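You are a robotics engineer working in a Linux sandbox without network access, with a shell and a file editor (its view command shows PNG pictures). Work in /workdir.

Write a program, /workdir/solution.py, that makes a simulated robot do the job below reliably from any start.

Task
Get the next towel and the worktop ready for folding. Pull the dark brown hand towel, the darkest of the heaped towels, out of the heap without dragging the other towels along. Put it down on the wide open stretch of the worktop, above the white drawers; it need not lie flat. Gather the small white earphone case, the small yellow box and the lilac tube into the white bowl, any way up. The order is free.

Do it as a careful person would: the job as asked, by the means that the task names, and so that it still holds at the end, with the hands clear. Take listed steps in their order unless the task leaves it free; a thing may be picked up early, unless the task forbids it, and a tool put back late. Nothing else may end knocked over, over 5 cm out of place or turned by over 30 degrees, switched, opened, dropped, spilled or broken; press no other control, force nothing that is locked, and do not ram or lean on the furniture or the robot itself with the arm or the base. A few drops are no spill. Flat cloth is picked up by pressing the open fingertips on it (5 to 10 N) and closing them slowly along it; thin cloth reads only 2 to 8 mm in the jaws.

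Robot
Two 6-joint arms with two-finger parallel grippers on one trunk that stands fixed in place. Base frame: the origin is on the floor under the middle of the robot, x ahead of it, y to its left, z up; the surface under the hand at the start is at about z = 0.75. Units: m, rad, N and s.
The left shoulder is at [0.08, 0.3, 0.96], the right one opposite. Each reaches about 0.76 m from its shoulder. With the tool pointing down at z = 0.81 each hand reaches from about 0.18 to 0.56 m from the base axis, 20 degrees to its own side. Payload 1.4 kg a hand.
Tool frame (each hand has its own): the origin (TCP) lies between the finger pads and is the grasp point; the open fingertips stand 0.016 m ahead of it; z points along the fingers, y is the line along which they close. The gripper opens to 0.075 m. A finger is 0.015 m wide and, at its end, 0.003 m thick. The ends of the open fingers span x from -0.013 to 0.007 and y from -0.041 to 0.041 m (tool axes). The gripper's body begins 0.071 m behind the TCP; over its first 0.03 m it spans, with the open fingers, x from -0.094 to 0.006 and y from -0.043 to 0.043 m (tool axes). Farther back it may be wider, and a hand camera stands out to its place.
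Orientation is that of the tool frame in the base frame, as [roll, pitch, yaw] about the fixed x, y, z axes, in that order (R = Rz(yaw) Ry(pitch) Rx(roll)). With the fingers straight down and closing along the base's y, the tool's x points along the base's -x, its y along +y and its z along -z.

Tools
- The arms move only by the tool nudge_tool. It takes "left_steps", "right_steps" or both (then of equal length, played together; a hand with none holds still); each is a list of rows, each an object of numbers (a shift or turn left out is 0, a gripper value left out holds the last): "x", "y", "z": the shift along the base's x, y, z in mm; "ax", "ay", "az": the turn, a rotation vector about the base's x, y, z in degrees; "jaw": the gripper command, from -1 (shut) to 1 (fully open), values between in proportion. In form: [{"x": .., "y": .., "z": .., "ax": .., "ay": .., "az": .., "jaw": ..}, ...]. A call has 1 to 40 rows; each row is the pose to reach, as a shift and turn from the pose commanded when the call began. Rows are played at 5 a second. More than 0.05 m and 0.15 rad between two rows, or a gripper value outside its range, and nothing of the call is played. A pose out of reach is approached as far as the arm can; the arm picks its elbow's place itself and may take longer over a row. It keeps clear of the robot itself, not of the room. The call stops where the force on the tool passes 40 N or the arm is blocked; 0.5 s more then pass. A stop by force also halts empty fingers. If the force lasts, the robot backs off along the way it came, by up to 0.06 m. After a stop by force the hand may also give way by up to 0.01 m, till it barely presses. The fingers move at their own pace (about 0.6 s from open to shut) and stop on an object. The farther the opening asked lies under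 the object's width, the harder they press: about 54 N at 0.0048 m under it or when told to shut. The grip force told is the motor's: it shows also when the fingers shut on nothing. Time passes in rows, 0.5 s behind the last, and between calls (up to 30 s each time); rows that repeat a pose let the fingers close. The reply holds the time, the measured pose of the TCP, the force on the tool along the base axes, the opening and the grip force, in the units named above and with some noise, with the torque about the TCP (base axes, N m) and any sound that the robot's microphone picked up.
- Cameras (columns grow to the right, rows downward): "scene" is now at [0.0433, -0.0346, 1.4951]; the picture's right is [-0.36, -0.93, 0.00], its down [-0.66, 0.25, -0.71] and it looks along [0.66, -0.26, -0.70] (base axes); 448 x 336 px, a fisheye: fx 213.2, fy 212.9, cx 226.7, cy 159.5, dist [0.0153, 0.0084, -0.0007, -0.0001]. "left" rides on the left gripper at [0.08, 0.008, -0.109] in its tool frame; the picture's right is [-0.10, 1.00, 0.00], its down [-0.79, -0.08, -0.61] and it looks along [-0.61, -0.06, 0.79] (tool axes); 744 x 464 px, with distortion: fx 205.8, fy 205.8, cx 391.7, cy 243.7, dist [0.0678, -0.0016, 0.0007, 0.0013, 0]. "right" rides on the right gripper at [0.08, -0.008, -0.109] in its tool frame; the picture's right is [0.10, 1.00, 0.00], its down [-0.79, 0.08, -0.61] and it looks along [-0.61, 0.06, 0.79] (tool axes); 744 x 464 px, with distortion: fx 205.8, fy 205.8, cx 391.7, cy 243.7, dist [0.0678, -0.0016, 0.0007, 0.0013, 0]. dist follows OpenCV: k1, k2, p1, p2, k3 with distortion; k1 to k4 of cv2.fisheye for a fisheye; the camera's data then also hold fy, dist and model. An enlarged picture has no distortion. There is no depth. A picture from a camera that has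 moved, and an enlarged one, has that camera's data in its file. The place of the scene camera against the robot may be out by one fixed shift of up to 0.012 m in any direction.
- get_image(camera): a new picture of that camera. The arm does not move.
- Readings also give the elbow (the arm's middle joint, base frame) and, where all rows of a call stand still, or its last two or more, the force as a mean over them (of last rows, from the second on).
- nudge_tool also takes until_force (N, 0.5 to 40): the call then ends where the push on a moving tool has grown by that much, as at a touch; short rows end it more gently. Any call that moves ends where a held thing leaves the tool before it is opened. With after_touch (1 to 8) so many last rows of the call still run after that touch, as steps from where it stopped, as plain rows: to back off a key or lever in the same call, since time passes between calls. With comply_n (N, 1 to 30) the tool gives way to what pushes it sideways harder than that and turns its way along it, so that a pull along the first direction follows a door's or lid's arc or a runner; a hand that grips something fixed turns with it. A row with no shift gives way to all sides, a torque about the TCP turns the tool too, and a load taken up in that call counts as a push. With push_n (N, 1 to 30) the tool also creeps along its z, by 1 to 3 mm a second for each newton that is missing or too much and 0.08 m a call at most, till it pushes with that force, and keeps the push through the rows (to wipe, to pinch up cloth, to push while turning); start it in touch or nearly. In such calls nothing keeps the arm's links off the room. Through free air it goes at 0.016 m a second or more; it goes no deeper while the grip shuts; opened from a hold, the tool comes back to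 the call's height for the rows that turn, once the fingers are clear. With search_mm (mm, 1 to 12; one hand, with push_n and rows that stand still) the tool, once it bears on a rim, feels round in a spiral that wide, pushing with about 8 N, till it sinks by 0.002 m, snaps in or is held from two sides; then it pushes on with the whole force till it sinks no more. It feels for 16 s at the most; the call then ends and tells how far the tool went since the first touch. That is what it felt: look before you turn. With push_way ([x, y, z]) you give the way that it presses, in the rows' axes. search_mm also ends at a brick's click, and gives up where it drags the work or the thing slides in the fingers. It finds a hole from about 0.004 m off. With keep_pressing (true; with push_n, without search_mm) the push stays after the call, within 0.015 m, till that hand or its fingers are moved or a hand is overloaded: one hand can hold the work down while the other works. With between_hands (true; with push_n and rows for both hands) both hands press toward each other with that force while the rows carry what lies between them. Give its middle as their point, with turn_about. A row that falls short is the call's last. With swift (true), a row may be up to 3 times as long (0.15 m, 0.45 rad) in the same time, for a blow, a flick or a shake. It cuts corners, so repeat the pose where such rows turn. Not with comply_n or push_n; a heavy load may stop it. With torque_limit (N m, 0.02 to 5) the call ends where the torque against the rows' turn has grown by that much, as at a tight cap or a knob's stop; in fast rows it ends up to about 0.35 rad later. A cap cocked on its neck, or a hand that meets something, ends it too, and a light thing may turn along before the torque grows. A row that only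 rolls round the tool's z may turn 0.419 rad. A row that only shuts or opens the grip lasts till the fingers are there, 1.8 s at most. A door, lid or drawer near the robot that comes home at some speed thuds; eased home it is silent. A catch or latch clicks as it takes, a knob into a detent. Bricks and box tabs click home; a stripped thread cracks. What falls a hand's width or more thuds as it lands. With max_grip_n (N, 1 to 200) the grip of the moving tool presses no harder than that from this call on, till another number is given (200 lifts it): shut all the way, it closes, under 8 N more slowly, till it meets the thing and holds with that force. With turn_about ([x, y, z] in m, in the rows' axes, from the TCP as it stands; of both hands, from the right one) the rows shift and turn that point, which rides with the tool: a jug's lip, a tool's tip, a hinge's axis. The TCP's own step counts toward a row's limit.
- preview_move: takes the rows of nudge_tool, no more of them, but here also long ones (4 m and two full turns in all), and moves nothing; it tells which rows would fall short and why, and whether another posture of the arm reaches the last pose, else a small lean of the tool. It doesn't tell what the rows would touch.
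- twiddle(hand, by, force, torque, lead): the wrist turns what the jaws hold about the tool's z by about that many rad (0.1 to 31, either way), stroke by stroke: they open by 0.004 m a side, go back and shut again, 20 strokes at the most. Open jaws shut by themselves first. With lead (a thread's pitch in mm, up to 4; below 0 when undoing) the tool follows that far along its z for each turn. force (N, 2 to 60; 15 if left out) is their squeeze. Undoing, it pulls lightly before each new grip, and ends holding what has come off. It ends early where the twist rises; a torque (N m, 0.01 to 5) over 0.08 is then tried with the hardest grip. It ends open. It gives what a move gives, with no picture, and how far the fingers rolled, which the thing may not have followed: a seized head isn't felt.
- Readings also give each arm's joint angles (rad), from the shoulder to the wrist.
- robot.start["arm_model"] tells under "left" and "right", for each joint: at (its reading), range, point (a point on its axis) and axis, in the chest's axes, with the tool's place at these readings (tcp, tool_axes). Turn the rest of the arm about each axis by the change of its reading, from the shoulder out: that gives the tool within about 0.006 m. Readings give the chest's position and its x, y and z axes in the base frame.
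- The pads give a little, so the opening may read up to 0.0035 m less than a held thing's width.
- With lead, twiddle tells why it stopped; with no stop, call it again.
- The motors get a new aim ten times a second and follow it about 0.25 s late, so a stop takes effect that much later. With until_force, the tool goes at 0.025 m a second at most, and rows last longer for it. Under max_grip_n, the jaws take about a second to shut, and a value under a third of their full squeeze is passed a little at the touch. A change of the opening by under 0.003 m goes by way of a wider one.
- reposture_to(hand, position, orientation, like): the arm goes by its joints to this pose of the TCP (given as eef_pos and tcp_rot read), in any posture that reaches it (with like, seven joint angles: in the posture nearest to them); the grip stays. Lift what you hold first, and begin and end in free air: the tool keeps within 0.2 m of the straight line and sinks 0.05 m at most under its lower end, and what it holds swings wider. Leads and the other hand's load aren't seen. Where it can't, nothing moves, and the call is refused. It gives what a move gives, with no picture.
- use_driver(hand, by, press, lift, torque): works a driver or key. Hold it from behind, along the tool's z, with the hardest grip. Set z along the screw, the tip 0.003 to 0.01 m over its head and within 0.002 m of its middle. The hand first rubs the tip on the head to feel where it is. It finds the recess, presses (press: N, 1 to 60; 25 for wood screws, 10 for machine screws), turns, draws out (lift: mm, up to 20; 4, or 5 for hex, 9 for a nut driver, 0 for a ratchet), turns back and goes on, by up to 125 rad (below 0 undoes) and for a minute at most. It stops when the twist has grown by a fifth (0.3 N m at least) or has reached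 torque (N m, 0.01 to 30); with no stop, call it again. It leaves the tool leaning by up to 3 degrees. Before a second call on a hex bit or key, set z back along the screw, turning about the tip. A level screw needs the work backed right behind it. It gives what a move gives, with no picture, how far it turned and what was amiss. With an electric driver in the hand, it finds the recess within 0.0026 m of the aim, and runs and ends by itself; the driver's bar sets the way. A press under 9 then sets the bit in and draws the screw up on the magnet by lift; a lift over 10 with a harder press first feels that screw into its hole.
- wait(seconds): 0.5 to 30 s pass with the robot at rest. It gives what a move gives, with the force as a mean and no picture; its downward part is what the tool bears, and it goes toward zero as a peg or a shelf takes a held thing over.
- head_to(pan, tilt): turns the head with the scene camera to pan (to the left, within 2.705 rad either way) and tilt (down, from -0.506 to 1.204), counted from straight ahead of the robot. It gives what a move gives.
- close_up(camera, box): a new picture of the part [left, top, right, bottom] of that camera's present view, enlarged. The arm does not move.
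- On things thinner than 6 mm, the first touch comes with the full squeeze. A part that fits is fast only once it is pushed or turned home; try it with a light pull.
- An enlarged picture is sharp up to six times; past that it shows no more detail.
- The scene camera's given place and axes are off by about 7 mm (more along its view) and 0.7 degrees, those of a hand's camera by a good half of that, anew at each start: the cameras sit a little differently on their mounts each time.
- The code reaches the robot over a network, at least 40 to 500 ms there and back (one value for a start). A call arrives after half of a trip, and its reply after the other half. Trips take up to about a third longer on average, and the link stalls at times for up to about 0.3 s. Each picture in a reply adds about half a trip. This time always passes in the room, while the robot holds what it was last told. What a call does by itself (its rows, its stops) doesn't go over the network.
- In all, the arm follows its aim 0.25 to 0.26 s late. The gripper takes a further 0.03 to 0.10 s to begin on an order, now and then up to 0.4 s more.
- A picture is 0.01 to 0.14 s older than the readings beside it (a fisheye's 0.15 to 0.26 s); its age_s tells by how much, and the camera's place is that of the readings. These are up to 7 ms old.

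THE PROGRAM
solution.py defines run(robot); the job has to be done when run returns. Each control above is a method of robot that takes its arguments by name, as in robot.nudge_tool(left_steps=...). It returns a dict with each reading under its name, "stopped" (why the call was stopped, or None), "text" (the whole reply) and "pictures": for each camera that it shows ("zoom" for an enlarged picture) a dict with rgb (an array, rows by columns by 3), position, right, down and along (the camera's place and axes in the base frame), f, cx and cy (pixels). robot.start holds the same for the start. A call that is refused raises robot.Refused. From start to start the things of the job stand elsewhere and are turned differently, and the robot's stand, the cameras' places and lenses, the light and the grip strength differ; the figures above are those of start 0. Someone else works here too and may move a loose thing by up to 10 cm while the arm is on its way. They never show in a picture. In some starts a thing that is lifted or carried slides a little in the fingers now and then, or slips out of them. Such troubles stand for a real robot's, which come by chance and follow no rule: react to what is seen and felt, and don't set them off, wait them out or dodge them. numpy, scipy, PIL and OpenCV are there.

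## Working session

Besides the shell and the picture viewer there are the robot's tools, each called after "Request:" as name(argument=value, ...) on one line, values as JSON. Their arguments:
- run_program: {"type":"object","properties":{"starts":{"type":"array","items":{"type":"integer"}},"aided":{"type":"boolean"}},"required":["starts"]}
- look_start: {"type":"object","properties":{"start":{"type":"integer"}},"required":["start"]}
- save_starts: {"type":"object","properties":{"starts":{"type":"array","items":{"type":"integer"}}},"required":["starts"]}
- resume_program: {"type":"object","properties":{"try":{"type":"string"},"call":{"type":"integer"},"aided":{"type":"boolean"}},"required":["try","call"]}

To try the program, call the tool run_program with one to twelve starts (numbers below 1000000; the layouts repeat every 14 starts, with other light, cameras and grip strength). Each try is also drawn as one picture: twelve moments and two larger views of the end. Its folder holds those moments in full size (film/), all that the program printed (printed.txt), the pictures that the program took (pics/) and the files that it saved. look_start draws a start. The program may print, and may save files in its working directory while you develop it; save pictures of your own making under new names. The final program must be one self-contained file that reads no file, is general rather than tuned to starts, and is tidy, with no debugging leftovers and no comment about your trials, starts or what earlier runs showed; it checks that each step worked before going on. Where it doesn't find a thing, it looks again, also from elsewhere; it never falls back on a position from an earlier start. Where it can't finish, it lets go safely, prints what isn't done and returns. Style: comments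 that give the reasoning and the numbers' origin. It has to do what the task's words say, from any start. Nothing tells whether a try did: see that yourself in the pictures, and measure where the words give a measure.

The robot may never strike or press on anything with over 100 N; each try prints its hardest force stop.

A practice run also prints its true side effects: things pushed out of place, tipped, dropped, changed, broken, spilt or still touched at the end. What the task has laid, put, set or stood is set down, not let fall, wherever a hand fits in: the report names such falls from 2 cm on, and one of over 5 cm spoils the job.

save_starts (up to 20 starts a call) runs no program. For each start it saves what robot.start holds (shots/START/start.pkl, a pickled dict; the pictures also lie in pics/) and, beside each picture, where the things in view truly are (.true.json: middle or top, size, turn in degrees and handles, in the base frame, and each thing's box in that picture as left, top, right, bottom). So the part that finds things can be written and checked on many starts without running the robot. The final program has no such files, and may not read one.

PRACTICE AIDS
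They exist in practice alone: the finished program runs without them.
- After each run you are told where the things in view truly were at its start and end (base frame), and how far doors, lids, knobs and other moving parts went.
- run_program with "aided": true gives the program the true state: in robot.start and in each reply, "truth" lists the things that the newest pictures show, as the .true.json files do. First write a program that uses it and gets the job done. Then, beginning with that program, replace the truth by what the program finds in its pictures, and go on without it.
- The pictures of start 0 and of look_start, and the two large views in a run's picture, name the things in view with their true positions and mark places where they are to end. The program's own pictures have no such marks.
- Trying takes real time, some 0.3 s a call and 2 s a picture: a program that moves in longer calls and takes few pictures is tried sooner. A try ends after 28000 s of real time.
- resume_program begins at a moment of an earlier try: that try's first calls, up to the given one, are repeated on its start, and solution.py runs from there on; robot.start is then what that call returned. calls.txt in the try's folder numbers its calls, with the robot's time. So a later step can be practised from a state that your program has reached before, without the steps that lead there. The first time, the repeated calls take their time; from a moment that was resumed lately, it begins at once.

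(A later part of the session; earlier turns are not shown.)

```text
truly, at the end (base frame, m): dark brown hand towel middle [0.613, -0.433, 0.784], its own corners [[0.633, -0.404, 0.753], [0.582, -0.377, 0.753], [0.558, -0.435, 0.753], [0.699, -0.437, 0.753]], 18% lying open; folding top top [0.573, -0.346, 0.75], turned -135.0 degrees; white earphone case middle [0.547, -0.054, 0.77], turned -179.0 degrees; white bowl middle [0.546, -0.041, 0.781], turned 48.0 degrees; yellow plaster box middle [0.544, -0.008, 0.776], turned 102.0 degrees; lilac hand cream tube middle [0.532, -0.063, 0.792], turned 116.0 degrees; slate grey hand towel middle [0.177, -0.76, 0.804], its own corners [[0.327, -0.818, 0.815], [0.049, -0.612, 0.734], [-0.02, -0.74, 0.819], [0.201, -0.975, 0.753]], 26% lying open; black brush case middle [-0.178, -0.685, 0.788], turned -135.0 degrees; dark mauve bath towel middle [0.151, -0.824, 0.783], its own corners [[0.41, -0.798, 0.754], [-0.071, -0.828, 0.753], [-0.057, -0.734, 0.808], [0.374, -0.748, 0.825]], 12% lying open; clear box lid middle [-0.237, -0.736, 0.833], turned to -0.0 degrees (shut 0.0, open 100.0); grey make-up box middle [-0.223, -0.73, 0.786], turned -135.0 degrees; mauve grey bath towel middle [0.124, -0.919, 0.814], its own corners [[0.373, -0.859, 0.754], [-0.094, -0.778, 0.811], [-0.111, -0.861, 0.814], [0.377, -0.879, 0.829]], 13% lying open; clear storage box middle [-0.235, -0.738, 0.79], turned -135.0 degrees; face towel carton middle [-0.276, -0.787, 0.789], turned -135.0 degrees
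truly, parts that move: top white drawer unit drawer slides from 0 (shut) to 475 (open) mm: 0 at the start, 0 to 0 on the way, 0 at the end; clear box lid turns from 0 (shut) to 100 (open) degrees: -0 at the start, -0 to -0 on the way, -0 at the end; second white drawer unit drawer slides from 0 (shut) to 475 (open) mm: -0 at the start, -0 to -0 on the way, -0 at the end; third white drawer unit drawer slides from 0 (shut) to 475 (open) mm: 0 at the start, 0 to 0 on the way, 0 at the end; trolley castor turns from 0 (shut) to 360 (open) degrees: 0 at the start, 0 to 0 on the way, 0 at the end; trolley wheel turns from 0 (shut) to 360 (open) degrees: 0 at the start, 0 to 0 on the way, 0 at the end; right white cupboard door turns from 0 (shut) to 108 (open) degrees: 0 at the start, 0 to 0 on the way, 0 at the end; left arm of the rose gold glasses turns from 0 (shut) to 90 (open) degrees: 0.5 at the start, 0.5 to 0.8 on the way, 0.8 at the end
Done.

start 1005: the program ran to its end; ended at 154 s after 124 calls; force stops 0; side effects: none; picture: runs/015_start1005/film.png
truly, at the start (base frame, m): dark brown hand towel middle [0.274, -0.77, 0.763], its own corners [[0.238, -0.922, 0.753], [0.107, -0.651, 0.754], [0.108, -0.721, 0.754], [0.205, -0.925, 0.759]], 27% lying open; folding top top [0.537, -0.311, 0.75], turned -135.0 degrees; white earphone case middle [0.308, -0.18, 0.763], turned 168.0 degrees; white bowl middle [0.482, -0.004, 0.781], turned 39.0 degrees; yellow plaster box middle [0.319, -0.074, 0.763], turned 58.0 degrees; lilac hand cream tube middle [0.35, -0.255, 0.758], turned -140.0 degrees; top white drawer unit drawer middle [0.318, -0.275, 0.639], slid to 0.0 (shut 0.0, open 0.475); slate grey hand towel middle [0.136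, -0.734, 0.816], its own corners [[0.277, -0.812, 0.837], [0.016, -0.576, 0.735], [-0.055, -0.704, 0.819], [0.158, -0.957, 0.753]], 26% lying open
truly, at the end (base frame, m): dark brown hand towel middle [0.623, -0.429, 0.781], its own corners [[0.661, -0.469, 0.753], [0.627, -0.343, 0.753], [0.583, -0.408, 0.753], [0.718, -0.471, 0.753]], 19% lying open; folding top top [0.537, -0.311, 0.75], turned -135.0 degrees; white earphone case middle [0.481, -0.019, 0.77], turned -172.0 degrees; white bowl middle [0.482, -0.004, 0.781], turned 39.0 degrees; yellow plaster box middle [0.47, 0.015, 0.774], turned 94.0 degrees; lilac hand cream tube middle [0.467, -0.024, 0.792], turned -68.0 degrees; slate grey hand towel middle [0.141, -0.726, 0.805], its own corners [[0.29, -0.786, 0.817], [0.015, -0.576, 0.734], [-0.055, -0.705, 0.819], [0.167, -0.938, 0.753]], 26% lying open; dark mauve bath towel middle [0.115, -0.788, 0.783], its own corners [[0.366, -0.745, 0.754], [-0.107, -0.792, 0.753], [-0.093, -0.699, 0.808], [0.336, -0.709, 0.83]], 12% lying open; black brush case middle [-0.214, -0.649, 0.788], turned -135.0 degrees; mauve grey bath towel middle [0.089, -0.882, 0.814], its own corners [[0.337, -0.82, 0.754], [-0.13, -0.743, 0.811], [-0.147, -0.826, 0.814], [0.341, -0.84, 0.828]], 13% lying open; clear box lid middle [-0.272, -0.701, 0.833], turned to -0.0 degrees (shut 0.0, open 100.0); grey make-up box middle [-0.259, -0.694, 0.786], turned -135.0 degrees; clear storage box middle [-0.271, -0.702, 0.79], turned -135.0 degrees; face towel carton middle [-0.312, -0.752, 0.789], turned -135.0 degrees
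truly, parts that move: top white drawer unit drawer slides from 0 (shut) to 475 (open) mm: 0 at the start, 0 to 0 on the way, 0 at the end; clear box lid turns from 0 (shut) to 100 (open) degrees: -0 at the start, -0 to -0 on the way, -0 at the end; second white drawer unit drawer slides from 0 (shut) to 475 (open) mm: -0 at the start, -0 to -0 on the way, -0 at the end; third white drawer unit drawer slides from 0 (shut) to 475 (open) mm: 0 at the start, 0 to 0 on the way, 0 at the end; trolley castor turns from 0 (shut) to 360 (open) degrees: 0 at the start, 0 to 0 on the way, 0 at the end; trolley wheel turns from 0 (shut) to 360 (open) degrees: 0 at the start, 0 to 0 on the way, 0 at the end; right white cupboard door turns from 0 (shut) to 108 (open) degrees: 0 at the start, 0 to 0 on the way, 0 at the end; left arm of the rose gold glasses turns from 0 (shut) to 90 (open) degrees: 0.5 at the start, 0.5 to 0.7 on the way, 0.7 at the end
Done.

start 1006: the program ran to its end; ended at 225 s after 149 calls; force stops 0; side effects: none; picture: runs/015_start1006/film.png
truly, at the start (base frame, m): dark brown hand towel middle [0.309, -0.735, 0.763], its own corners [[0.274, -0.887, 0.753], [0.143, -0.615, 0.754], [0.143, -0.685, 0.754], [0.241, -0.89, 0.759]], 27% lying open; folding top top [0.573, -0.276, 0.75], turned -135.0 degrees; white earphone case middle [0.391, -0.107, 0.763], turned 41.0 degrees; white bowl middle [0.52, 0.151, 0.781], turned -58.0 degrees; yellow plaster box middle [0.336, -0.057, 0.763], turned 147.0 degrees; lilac hand cream tube middle [0.508, -0.115, 0.758], turned 22.0 degrees; top white drawer unit drawer middle [0.353, -0.24, 0.639], slid to 0.0 (shut 0.0, open 0.475)
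truly, at the end (base frame, m): dark brown hand towel middle [0.617, -0.311, 0.782], its own corners [[0.665, -0.339, 0.753], [0.6, -0.25, 0.753], [0.578, -0.302, 0.753], [0.727, -0.323, 0.753]], 19% lying open; folding top top [0.573, -0.276, 0.75], turned -135.0 degrees; white earphone case middle [0.525, 0.132, 0.77], turned 17.0 degrees; white bowl middle [0.52, 0.15, 0.781], turned -58.0 degrees; yellow plaster box middle [0.52, 0.171, 0.774], turned -65.0 degrees; lilac hand cream tube middle [0.497, 0.128, 0.792], turned -48.0 degrees; slate grey hand towel middle [0.179, -0.691, 0.804], its own corners [[0.329, -0.752, 0.817], [0.051, -0.54, 0.735], [-0.02, -0.669, 0.819], [0.201, -0.906, 0.753]], 26% lying open; dark mauve bath towel middle [0.152, -0.755, 0.783], its own corners [[0.413, -0.731, 0.754], [-0.071, -0.757, 0.753], [-0.057, -0.663, 0.808], [0.377, -0.681, 0.827]], 12% lying open; black brush case middle [-0.178, -0.614, 0.788], turned -135.0 degrees; mauve grey bath towel middle [0.125, -0.848, 0.815], its own corners [[0.376, -0.794, 0.754], [-0.094, -0.707, 0.811], [-0.111, -0.791, 0.814], [0.378, -0.811, 0.831]], 13% lying open; clear box lid middle [-0.237, -0.666, 0.833], turned to -0.0 degrees (shut 0.0, open 100.0); grey make-up box middle [-0.223, -0.659, 0.786], turned -135.0 degrees; clear storage box middle [-0.235, -0.667, 0.79], turned -135.0 degrees; face towel carton middle [-0.276, -0.716, 0.789], turned -135.0 degrees; black lipstick middle [0.028, -0.97, 0.825], turned -35.0 degrees; black hair clip middle [-0.187, -0.873, 0.758], turned -151.0 degrees
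truly, parts that move: top white drawer unit drawer slides from 0 (shut) to 475 (open) mm: 0 at the start, 0 to 0 on the way, 0 at the end; clear box lid turns from 0 (shut) to 100 (open) degrees: -0 at the start, -0 to -0 on the way, -0 at the end; second white drawer unit drawer slides from 0 (shut) to 475 (open) mm: -0 at the start, -0 to -0 on the way, -0 at the end; third white drawer unit drawer slides from 0 (shut) to 475 (open) mm: 0 at the start, 0 to 0 on the way, 0 at the end; trolley castor turns from 0 (shut) to 360 (open) degrees: 0 at the start, 0 to 0 on the way, 0 at the end; trolley wheel turns from 0 (shut) to 360 (open) degrees: 0 at the start, 0 to 0 on the way, 0 at the end; right white cupboard door turns from 0 (shut) to 108 (open) degrees: 0 at the start, 0 to 0 on the way, 0 at the end; left arm of the rose gold glasses turns from 0 (shut) to 90 (open) degrees: 0.5 at the start, 0.5 to 0.8 on the way, 0.8 at the end
Done.

start 1007: the program ran to its end; ended at 222 s after 195 calls; force stops 1, the hardest at 40 N; side effects: none; picture: runs/015_start1007/film.png
truly, at the start (base frame, m): dark brown hand towel middle [0.274, -0.77, 0.763], its own corners [[0.238, -0.922, 0.753], [0.107, -0.651, 0.754], [0.108, -0.721, 0.754], [0.205, -0.925, 0.759]], 27% lying open; folding top top [0.537, -0.311, 0.75], turned -135.0 degrees; white earphone case middle [0.319, -0.066, 0.763], turned 61.0 degrees; white bowl middle [0.506, 0.062, 0.781], turned 68.0 degrees; yellow plaster box middle [0.308, -0.165, 0.763], turned 118.0 degrees; lilac hand cream tube middle [0.442, -0.22, 0.758], turned 7.0 degrees; top white drawer unit drawer middle [0.318, -0.275, 0.639], slid to 0.0 (shut 0.0, open 0.475)
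truly, at the end (base frame, m): dark brown hand towel middle [0.557, -0.394, 0.793], its own corners [[0.578, -0.299, 0.753], [0.462, -0.365, 0.753], [0.461, -0.429, 0.754], [0.584, -0.351, 0.753]], 13% lying open; folding top top [0.537, -0.311, 0.75], turned -135.0 degrees; white earphone case middle [0.505, 0.081, 0.773], turned 176.0 degrees; white bowl middle [0.506, 0.062, 0.781], turned 69.0 degrees; yellow plaster box middle [0.515, 0.04, 0.775], turned 88.0 degrees; lilac hand cream tube middle [0.499, 0.042, 0.793], turned -52.0 degrees; slate grey hand towel middle [0.138, -0.719, 0.806], its own corners [[0.283, -0.77, 0.821], [0.012, -0.577, 0.732], [-0.056, -0.705, 0.819], [0.171, -0.924, 0.753]], 25% lying open; dark mauve bath towel middle [0.113, -0.781, 0.783], its own corners [[0.356, -0.718, 0.754], [-0.107, -0.793, 0.753], [-0.093, -0.7, 0.808], [0.327, -0.689, 0.825]], 12% lying open; black brush case middle [-0.214, -0.649, 0.788], turned -135.0 degrees; mauve grey bath towel middle [0.091, -0.878, 0.81], its own corners [[0.329, -0.799, 0.761], [-0.131, -0.744, 0.812], [-0.145, -0.826, 0.814], [0.346, -0.83, 0.825]], 14% lying open; clear box lid middle [-0.272, -0.701, 0.833], turned to -0.0 degrees (shut 0.0, open 100.0); grey make-up box middle [-0.259, -0.694, 0.786], turned -135.0 degrees; clear storage box middle [-0.271, -0.702, 0.79], turned -135.0 degrees; face towel carton middle [-0.312, -0.752, 0.789], turned -135.0 degrees
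truly, parts that move: top white drawer unit drawer slides from 0 (shut) to 475 (open) mm: 0 at the start, 0 to 0 on the way, 0 at the end; clear box lid turns from 0 (shut) to 100 (open) degrees: -0 at the start, -0 to -0 on the way, -0 at the end; second white drawer unit drawer slides from 0 (shut) to 475 (open) mm: -0 at the start, -0 to -0 on the way, -0 at the end; trolley castor turns from 0 (shut) to 360 (open) degrees: 0 at the start, 0 to 0 on the way, 0 at the end; trolley wheel turns from 0 (shut) to 360 (open) degrees: 0 at the start, 0 to 0 on the way, 0 at the end; right white cupboard door turns from 0 (shut) to 108 (open) degrees: 0 at the start, 0 to 0 on the way, 0 at the end; third white drawer unit drawer slides from 0 (shut) to 475 (open) mm: 0 at the start, 0 to 0 on the way, 0 at the end; left arm of the rose gold glasses turns from 0 (shut) to 90 (open) degrees: 0.5 at the start, 0.5 to 0.9 on the way, 0.9 at the end
brown towel: the right arm fell short
brown towel: the right arm fell short
Done.

start 1008: the program ran to its end; ended at 143 s after 120 calls; force stops 0; side effects: none; picture: runs/015_start1008/film.png
truly, at the start (base frame, m): dark brown hand towel middle [0.38, -0.735, 0.763], its own corners [[0.344, -0.887, 0.753], [0.214, -0.615, 0.754], [0.214, -0.685, 0.754], [0.312, -0.89, 0.759]], 27% lying open; folding top top [0.644, -0.276, 0.75], turned -135.0 degrees; white earphone case middle [0.285, -0.19, 0.763], turned -94.0 degrees; white bowl middle [0.643, -0.007, 0.781], turned -120.0 degrees; yellow plaster box middle [0.438, -0.081, 0.763], turned 50.0 degrees; lilac hand cream tube middle [0.531, -0.249, 0.758], turned 174.0 degrees; slate grey hand towel middle [0.242, -0.699, 0.816], its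 own corners [[0.383, -0.777, 0.837], [0.122, -0.541, 0.735], [0.052, -0.669, 0.819], [0.264, -0.922, 0.753]], 26% lying open; top white drawer unit drawer middle [0.424, -0.24, 0.639], slid to 0.0 (shut 0.0, open 0.475)
truly, at the end (base frame, m): dark brown hand towel middle [0.576, -0.362, 0.783], its own corners [[0.677, -0.409, 0.756], [0.577, -0.258, 0.753], [0.524, -0.34, 0.753], [0.683, -0.421, 0.755]], 20% lying open; folding top top [0.644, -0.276, 0.75], turned -135.0 degrees; white earphone case middle [0.641, -0.021, 0.77], turned -179.0 degrees; white bowl middle [0.643, -0.007, 0.781], turned -119.0 degrees; yellow plaster box middle [0.635, 0.023, 0.775], turned 115.0 degrees; lilac hand cream tube middle [0.616, -0.019, 0.792], turned 103.0 degrees; black brush case middle [-0.107, -0.614, 0.788], turned -135.0 degrees; clear box lid middle [-0.166, -0.666, 0.833], turned to -0.0 degrees (shut 0.0, open 100.0); grey make-up box middle [-0.153, -0.659, 0.786], turned -135.0 degrees; slate grey hand towel middle [0.249, -0.69, 0.804], its own corners [[0.399, -0.748, 0.817], [0.121, -0.541, 0.734], [0.051, -0.669, 0.819], [0.272, -0.905, 0.753]], 26% lying open; clear storage box middle [-0.165, -0.667, 0.79], turned -135.0 degrees; dark mauve bath towel middle [0.223, -0.754, 0.783], its own corners [[0.483, -0.73, 0.754], [0.0, -0.757, 0.753], [0.014, -0.663, 0.808], [0.446, -0.678, 0.828]], 12% lying open; face towel carton middle [-0.206, -0.716, 0.789], turned -135.0 degrees; mauve grey bath towel middle [0.195, -0.848, 0.815], its own corners [[0.446, -0.792, 0.754], [-0.023, -0.707, 0.811], [-0.041, -0.791, 0.813], [0.45, -0.81, 0.828]], 13% lying open; black hair clip middle [-0.116, -0.873, 0.758], turned -151.0 degrees; black lipstick middle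 [0.099, -0.97, 0.825], turned -35.0 degrees
truly, parts that move: top white drawer unit drawer slides from 0 (shut) to 475 (open) mm: 0 at the start, 0 to 0 on the way, 0 at the end; clear box lid turns from 0 (shut) to 100 (open) degrees: -0 at the start, -0 to -0 on the way, -0 at the end; pale blue case lid turns from 0 (shut) to 100 (open) degrees: -0 at the start, -0 to -0 on the way, -0 at the end; second white drawer unit drawer slides from 0 (shut) to 475 (open) mm: -0 at the start, -0 to -0 on the way, -0 at the end; third white drawer unit drawer slides from 0 (shut) to 475 (open) mm: 0 at the start, 0 to 0 on the way, 0 at the end; trolley castor turns from 0 (shut) to 360 (open) degrees: 0 at the start, 0 to 0 on the way, 0 at the end; trolley wheel turns from 0 (shut) to 360 (open) degrees: 0 at the start, 0 to 0 on the way, 0 at the end; right white cupboard door turns from 0 (shut) to 108 (open) degrees: 0 at the start, 0 to 0 on the way, 0 at the end
Done.

start 1009: the program ran to its end; ended at 160 s after 129 calls; force stops 0; side effects: none; picture: runs/015_start1009/film.png
truly, at the start (base frame, m): dark brown hand towel middle [0.38, -0.735, 0.763], its own corners [[0.344, -0.887, 0.753], [0.214, -0.615, 0.754], [0.214, -0.685, 0.754], [0.312, -0.89, 0.759]], 27% lying open; folding top top [0.644, -0.276, 0.75], turned -135.0 degrees; white earphone case middle [0.38, -0.197, 0.763], turned 174.0 degrees; white bowl middle [0.556, 0.002, 0.781], turned -138.0 degrees; yellow plaster box middle [0.444, -0.16, 0.763], turned 71.0 degrees; lilac hand cream tube middle [0.329, -0.117, 0.758], turned 102.0 degrees; top white drawer unit drawer middle [0.424, -0.24, 0.639], slid to 0.0 (shut 0.0, open 0.475)
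truly, at the end (base frame, m): dark brown hand towel middle [0.644, -0.344, 0.783], its own corners [[0.743, -0.267, 0.754], [0.593, -0.342, 0.753], [0.596, -0.413, 0.754], [0.709, -0.339, 0.753]], 18% lying open; folding top top [0.644, -0.276, 0.75], turned -135.0 degrees; white earphone case middle [0.561, -0.014, 0.77], turned -170.0 degrees; white bowl middle [0.556, 0.002, 0.781], turned -138.0 degrees; yellow plaster box middle [0.554, 0.029, 0.776], turned 126.0 degrees; lilac hand cream tube middle [0.53, -0.011, 0.791], turned 139.0 degrees; black brush case middle [-0.107, -0.614, 0.788], turned -135.0 degrees; clear box lid middle [-0.166, -0.666, 0.833], turned to -0.0 degrees (shut 0.0, open 100.0); grey make-up box middle [-0.153, -0.659, 0.786], turned -135.0 degrees; slate grey hand towel middle [0.249, -0.69, 0.804], its own corners [[0.4, -0.748, 0.816], [0.121, -0.541, 0.734], [0.051, -0.669, 0.819], [0.272, -0.905, 0.753]], 26% lying open; clear storage box middle [-0.165, -0.667, 0.79], turned -135.0 degrees; dark mauve bath towel middle [0.223, -0.754, 0.783], its own corners [[0.484, -0.738, 0.754], [0.0, -0.757, 0.753], [0.014, -0.663, 0.808], [0.449, -0.677, 0.823]], 12% lying open; face towel carton middle [-0.206, -0.716, 0.789], turned -135.0 degrees; mauve grey bath towel middle [0.195, -0.848, 0.814], its own corners [[0.447, -0.793, 0.754], [-0.023, -0.707, 0.811], [-0.041, -0.791, 0.813], [0.448, -0.809, 0.831]], 13% lying open; black hair clip middle [-0.116, -0.873, 0.758], turned -151.0 degrees; black lipstick middle [0.099, -0.97, 0.825], turned -35.0 degrees
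truly, parts that move: top white drawer unit drawer slides from 0 (shut) to 475 (open) mm: 0 at the start, 0 to 0 on the way, 0 at the end; clear box lid turns from 0 (shut) to 100 (open) degrees: -0 at the start, -0 to -0 on the way, -0 at the end; pale blue case lid turns from 0 (shut) to 100 (open) degrees: -0 at the start, -0 to -0 on the way, -0 at the end; second white drawer unit drawer slides from 0 (shut) to 475 (open) mm: -0 at the start, -0 to -0 on the way, -0 at the end; third white drawer unit drawer slides from 0 (shut) to 475 (open) mm: 0 at the start, 0 to 0 on the way, 0 at the end; trolley castor turns from 0 (shut) to 360 (open) degrees: 0 at the start, 0 to 0 on the way, 0 at the end; trolley wheel turns from 0 (shut) to 360 (open) degrees: 0 at the start, 0 to 0 on the way, 0 at the end; right white cupboard door turns from 0 (shut) to 108 (open) degrees: 0 at the start, 0 to 0 on the way, 0 at the end
Done.

start 1010: the program ran to its end; ended at 160 s after 128 calls; force stops 0; side effects: none; picture: runs/015_start1010/film.png
truly, at the start (base frame, m): dark brown hand towel middle [0.274, -0.77, 0.763], its own corners [[0.238, -0.922, 0.753], [0.108, -0.651, 0.754], [0.108, -0.721, 0.754], [0.205, -0.925, 0.759]], 27% lying open; folding top top [0.537, -0.311, 0.75], turned -135.0 degrees; white earphone case middle [0.234, -0.282, 0.763], turned -80.0 degrees; white bowl middle [0.485, 0.067, 0.781], turned 85.0 degrees; yellow plaster box middle [0.353, -0.076, 0.763], turned 140.0 degrees; lilac hand cream tube middle [0.457, -0.178, 0.758], turned 129.0 degrees; top white drawer unit drawer middle [0.318, -0.275, 0.639], slid to 0.0 (shut 0.0, open 0.475)
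truly, at the end (base frame, m): dark brown hand towel middle [0.617, -0.36, 0.785], its own corners [[0.759, -0.31, 0.754], [0.595, -0.296, 0.754], [0.563, -0.376, 0.753], [0.726, -0.348, 0.753]], 17% lying open; folding top top [0.537, -0.311, 0.75], turned -135.0 degrees; white earphone case middle [0.488, 0.051, 0.77], turned 15.0 degrees; white bowl middle [0.485, 0.067, 0.781], turned 85.0 degrees; yellow plaster box middle [0.484, 0.091, 0.775], turned -57.0 degrees; lilac hand cream tube middle [0.469, 0.04, 0.792], turned 133.0 degrees; slate grey hand towel middle [0.143, -0.727, 0.804], its own corners [[0.294, -0.785, 0.815], [0.016, -0.576, 0.735], [-0.055, -0.705, 0.819], [0.166, -0.941, 0.753]], 26% lying open; dark mauve bath towel middle [0.117, -0.79, 0.783], its own corners [[0.379, -0.776, 0.754], [-0.107, -0.792, 0.753], [-0.092, -0.699, 0.808], [0.342, -0.717, 0.825]], 12% lying open; black brush case middle [-0.213, -0.649, 0.788], turned -135.0 degrees; mauve grey bath towel middle [0.089, -0.884, 0.815], its own corners [[0.339, -0.827, 0.754], [-0.129, -0.742, 0.811], [-0.147, -0.826, 0.813], [0.343, -0.845, 0.833]], 13% lying open; clear box lid middle [-0.272, -0.701, 0.833], turned to -0.0 degrees (shut 0.0, open 100.0); grey make-up box middle [-0.259, -0.694, 0.786], turned -135.0 degrees; clear storage box middle [-0.271, -0.702, 0.79], turned -135.0 degrees; face towel carton middle [-0.312, -0.752, 0.789], turned -135.0 degrees; black lipstick middle [-0.007, -1.006, 0.825], turned -35.0 degrees
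truly, parts that move: top white drawer unit drawer slides from 0 (shut) to 475 (open) mm: 0 at the start, 0 to 0 on the way, 0 at the end; clear box lid turns from 0 (shut) to 100 (open) degrees: -0 at the start, -0 to -0 on the way, -0 at the end; second white drawer unit drawer slides from 0 (shut) to 475 (open) mm: -0 at the start, -0 to -0 on the way, -0 at the end; third white drawer unit drawer slides from 0 (shut) to 475 (open) mm: 0 at the start, 0 to 0 on the way, 0 at the end; trolley castor turns from 0 (shut) to 360 (open) degrees: 0 at the start, 0 to 0 on the way, 0 at the end; trolley wheel turns from 0 (shut) to 360 (open) degrees: 0 at the start, 0 to 0 on the way, 0 at the end; right white cupboard door turns from 0 (shut) to 108 (open) degrees: 0 at the start, 0 to 0 on the way, 0 at the end; left arm of the rose gold glasses turns from 0 (shut) to 90 (open) degrees: 0.5 at the start, 0.5 to 0.7 on the way, 0.7 at the end
Done.

start 1011: the program ran to its end; ended at 157 s after 120 calls; force stops 0; side effects: none; picture: runs/015_start1011/film.png
truly, at the start (base frame, m): dark brown hand towel middle [0.309, -0.735, 0.763], its own corners [[0.274, -0.887, 0.753], [0.143, -0.615, 0.754], [0.143, -0.685, 0.754], [0.241, -0.89, 0.759]], 27% lying open; folding top top [0.573, -0.276, 0.75], turned -135.0 degrees; white earphone case middle [0.366, -0.054, 0.763], turned 166.0 degrees; white bowl middle [0.508, 0.107, 0.781], turned 43.0 degrees; yellow plaster box middle [0.327, -0.173, 0.763], turned 77.0 degrees; lilac hand cream tube middle [0.487, -0.203, 0.758], turned 178.0 degrees; top white drawer unit drawer middle [0.353, -0.24, 0.639], slid to 0.0 (shut 0.0, open 0.475)
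truly, at the end (base frame, m): dark brown hand towel middle [0.617, -0.338, 0.777], its own corners [[0.659, -0.327, 0.753], [0.605, -0.241, 0.754], [0.528, -0.309, 0.753], [0.701, -0.376, 0.753]], 21% lying open; folding top top [0.573, -0.276, 0.75], turned -135.0 degrees; white earphone case middle [0.497, 0.129, 0.775], turned -175.0 degrees; white bowl middle [0.508, 0.107, 0.781], turned 44.0 degrees; yellow plaster box middle [0.509, 0.086, 0.774], turned 115.0 degrees; lilac hand cream tube middle [0.48, 0.101, 0.788], turned 111.0 degrees; slate grey hand towel middle [0.176, -0.687, 0.805], its own corners [[0.325, -0.744, 0.816], [0.048, -0.542, 0.733], [-0.02, -0.67, 0.819], [0.203, -0.9, 0.753]], 26% lying open; dark mauve bath towel middle [0.15, -0.751, 0.783], its own corners [[0.405, -0.715, 0.754], [-0.071, -0.757, 0.753], [-0.057, -0.664, 0.808], [0.371, -0.669, 0.829]], 12% lying open; black brush case middle [-0.178, -0.614, 0.788], turned -135.0 degrees; clear box lid middle [-0.237, -0.666, 0.833], turned to -0.0 degrees (shut 0.0, open 100.0); mauve grey bath towel middle [0.125, -0.846, 0.814], its own corners [[0.374, -0.781, 0.755], [-0.095, -0.708, 0.811], [-0.111, -0.791, 0.814], [0.377, -0.803, 0.826]], 14% lying open; grey make-up box middle [-0.223, -0.659, 0.786], turned -135.0 degrees; clear storage box middle [-0.235, -0.667, 0.79], turned -135.0 degrees; face towel carton middle [-0.276, -0.716, 0.789], turned -135.0 degrees; black lipstick middle [0.028, -0.97, 0.825], turned -35.0 degrees; black hair clip middle [-0.187, -0.873, 0.758], turned -151.0 degrees
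truly, parts that move: top white drawer unit drawer slides from 0 (shut) to 475 (open) mm: 0 at the start, 0 to 0 on the way, 0 at the end; clear box lid turns from 0 (shut) to 100 (open) degrees: -0 at the start, -0 to -0 on the way, -0 at the end; second white drawer unit drawer slides from 0 (shut) to 475 (open) mm: -0 at the start, -0 to -0 on the way, -0 at the end; trolley wheel turns from 0 (shut) to 360 (open) degrees: 0 at the start, 0 to 0 on the way, 0 at the end; trolley castor turns from 0 (shut) to 360 (open) degrees: 0 at the start, 0 to 0 on the way, 0 at the end; right white cupboard door turns from 0 (shut) to 108 (open) degrees: 0 at the start, 0 to 0 on the way, 0 at the end; third white drawer unit drawer slides from 0 (shut) to 475 (open) mm: 0 at the start, 0 to 0 on the way, 0 at the end; left arm of the silver glasses turns from 0 (shut) to 90 (open) degrees: 0.5 at the start, 0.5 to 0.8 on the way, 0.8 at the end
Done.

start 1012: the program ran to its end; ended at 177 s after 118 calls; force stops 0; side effects: none; picture: runs/015_start1012/film.png
truly, at the start (base frame, m): dark brown hand towel middle [0.738, -0.401, 0.763], its own corners [[0.821, -0.534, 0.753], [0.536, -0.434, 0.754], [0.586, -0.484, 0.754], [0.799, -0.559, 0.759]], 27% lying open; folding top top [0.6, 0.11, 0.75], turned -90.0 degrees; white earphone case middle [0.369, 0.077, 0.763], turned -94.0 degrees; white bowl middle [0.34, 0.253, 0.781], turned -16.0 degrees; yellow plaster box middle [0.293, 0.108, 0.763], turned 79.0 degrees; lilac hand cream tube middle [0.466, 0.031, 0.758], turned 61.0 degrees
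truly, at the end (base frame, m): dark brown hand towel middle [0.632, -0.012, 0.781], its own corners [[0.606, -0.044, 0.753], [0.55, 0.023, 0.753], [0.56, -0.022, 0.754], [0.668, -0.02, 0.753]], 18% lying open; folding top top [0.6, 0.11, 0.75], turned -90.0 degrees; white earphone case middle [0.358, 0.24, 0.774], turned 37.0 degrees; white bowl middle [0.34, 0.253, 0.781], turned -16.0 degrees; yellow plaster box middle [0.332, 0.269, 0.773], turned 137.0 degrees; lilac hand cream tube middle [0.363, 0.246, 0.797], turned 80.0 degrees; clear box lid middle [0.303, -0.738, 0.833], turned to -0.0 degrees (shut 0.0, open 100.0); black brush case middle [0.308, -0.66, 0.788], turned -90.0 degrees; lilac face cloth middle [-0.109, -0.801, 0.753], its own corners [[-0.273, -0.651, 0.753], [-0.259, -0.953, 0.753], [0.045, -0.945, 0.753], [0.031, -0.643, 0.753]], 100% lying open; grey make-up box middle [0.308, -0.724, 0.786], turned -90.0 degrees; clear storage box middle [0.305, -0.738, 0.79], turned -90.0 degrees; sponge middle [0.1, -0.9, 0.766]; face towel carton middle [0.311, -0.802, 0.789], turned -90.0 degrees; trolley castor middle [0.557, 0.583, 0.778], turned to 0.0 degrees (shut 0.0, open 360.0); trolley wheel middle [0.552, 0.583, 0.765], turned to 0.0 degrees (shut 0.0, open 360.0)
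truly, parts that move: clear box lid turns from 0 (shut) to 100 (open) degrees: -0 at the start, -0 to -0 on the way, -0 at the end; trolley castor turns from 0 (shut) to 360 (open) degrees: 0 at the start, 0 to 0 on the way, 0 at the end; trolley wheel turns from 0 (shut) to 360 (open) degrees: 0 at the start, 0 to 0 on the way, 0 at the end; left arm of the rose gold glasses turns from 0 (shut) to 90 (open) degrees: 0.5 at the start, 0.5 to 0.8 on the way, 0.8 at the end; black chest top drawer slides from 0 (shut) to 280 (open) mm: 0 at the start, 0 to 0 on the way, 0 at the end
Done.
```

```bash
cd /workdir && cmp solution.py dev/final_v1.py && cat dev/moves.py | head -30; head -c 1500 runs/015_start1003/calls.txt; echo; wc runs/015_start1003/calls.txt; ls runs/015_start1003/pics | grep png | tr '\n' ' '
```

```text
"""List changes of place on the table that happened without a grip (mover, knocks)."""
import re,sys,glob,numpy as np
for f in sorted(glob.glob(f'runs/{sys.argv[1]}_start*/log.txt'),key=lambda s:int(re.search(r'start(\d+)',s).group(1))):
    last={}; hand=None; w=1; ev=[]
    for l in open(f):
        m=re.search(r'#(\d+) (\w+) \d+ rows at \[(.*?)\] w (\S+) g (\S+)',l)
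        if m: hand=np.array(m.group(3).split(),float); g=float(m.group(5)); n=m.group(1)
        m=re.search(r'\[\s*(\S+) r.*TRUTH (.*?) \[(.*?)\]',l)
        if m:
            p=np.array(m.group(3).split(','),float); k=m.group(2)
            if k in last and np.linalg.norm((p-last[k])[:2])>.012 and abs(p[2]-last[k][2])<.003 and (p[2]<.766 or 'bowl' in k or 'towel' in k):
                ev.append(f"  t{m.group(1)} #{n} {k} {last[k]}->{p} hand {hand}")
            last[k]=p
    if ev: print(f); print('\n'.join(ev))
1 0.1 s preview_move
2 3.5 s nudge_tool
3 3.6 s preview_move
4 5.4 s nudge_tool
5 6.7 s head_to
6 6.8 s close_up
7 11.7 s nudge_tool
8 11.8 s preview_move
9 15.2 s nudge_tool
10 15.3 s get_image
11 15.8 s preview_move
12 17.4 s nudge_tool
13 17.5 s get_image
14 17.9 s preview_move
15 19.1 s nudge_tool
16 19.2 s preview_move
17 20.0 s nudge_tool
18 20.1 s get_image
19 21.5 s nudge_tool
20 21.6 s preview_move
21 23.0 s nudge_tool
22 23.1 s get_image
23 23.7 s preview_move
24 24.7 s nudge_tool
25 26.3 s wait
26 26.4 s preview_move
27 27.2 s nudge_tool
28 27.3 s preview_move
29 31.1 s nudge_tool
30 32.2 s head_to
31 32.3 s close_up
32 37.0 s head_to
33 37.1 s close_up
34 40.5 s head_to
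35 40.5 s close_up
36 42.9 s nudge_tool
37 43.0 s preview_move
38 47.2 s nudge_tool
39 47.3 s get_image
40 47.9 s preview_move
41 52.0 s nudge_tool
42 53.1 s nudge_tool
43 53.1 s preview_move
44 57.8 s nudge_tool
45 57.9 s get_image
46 58.4 s preview_move
47 59.6 s nudge_tool
48 61.2 s wait
49 61.3 s preview_move
50 62.3 s nudge_tool
51 62.4 s preview_move
52 67.0 s nudge_tool
53 68.5 s head_to
54 68.6 s close_up
55 73.9 s head_to
56 74.0 s close_up
57 77.1 s head_to
58 77.2 s close_up
59 79.1 s nudge_tool
60 79.2 s preview_move
61 83.4 s nudge_tool
62 83.5 s get_image
63 84.1 s preview_move
64 88.3 s nudge_tool
65 89.1 s nudge_tool
66 89.2 s preview_move
67 93.8 s nudge_tool
68 93.9 s get_image
69 94.5 s preview_move
70 96.3 s nudge_tool
71 96.4 s get_image
72 96.7 s preview_move
73 97.7 s nudge_t
  92  368 1890 runs/015_start1003/calls.txt
000_left.png 000_right.png 000_scene.png 007_zoom.png 012_right.png 016_right.png 021_right.png 026_right.png 036_zoom.png 039_zoom.png 041_zoom.png 046_right.png 054_left.png 064_zoom.png 067_zoom.png 069_zoom.png 074_right.png 082_left.png 085_left.png 
```

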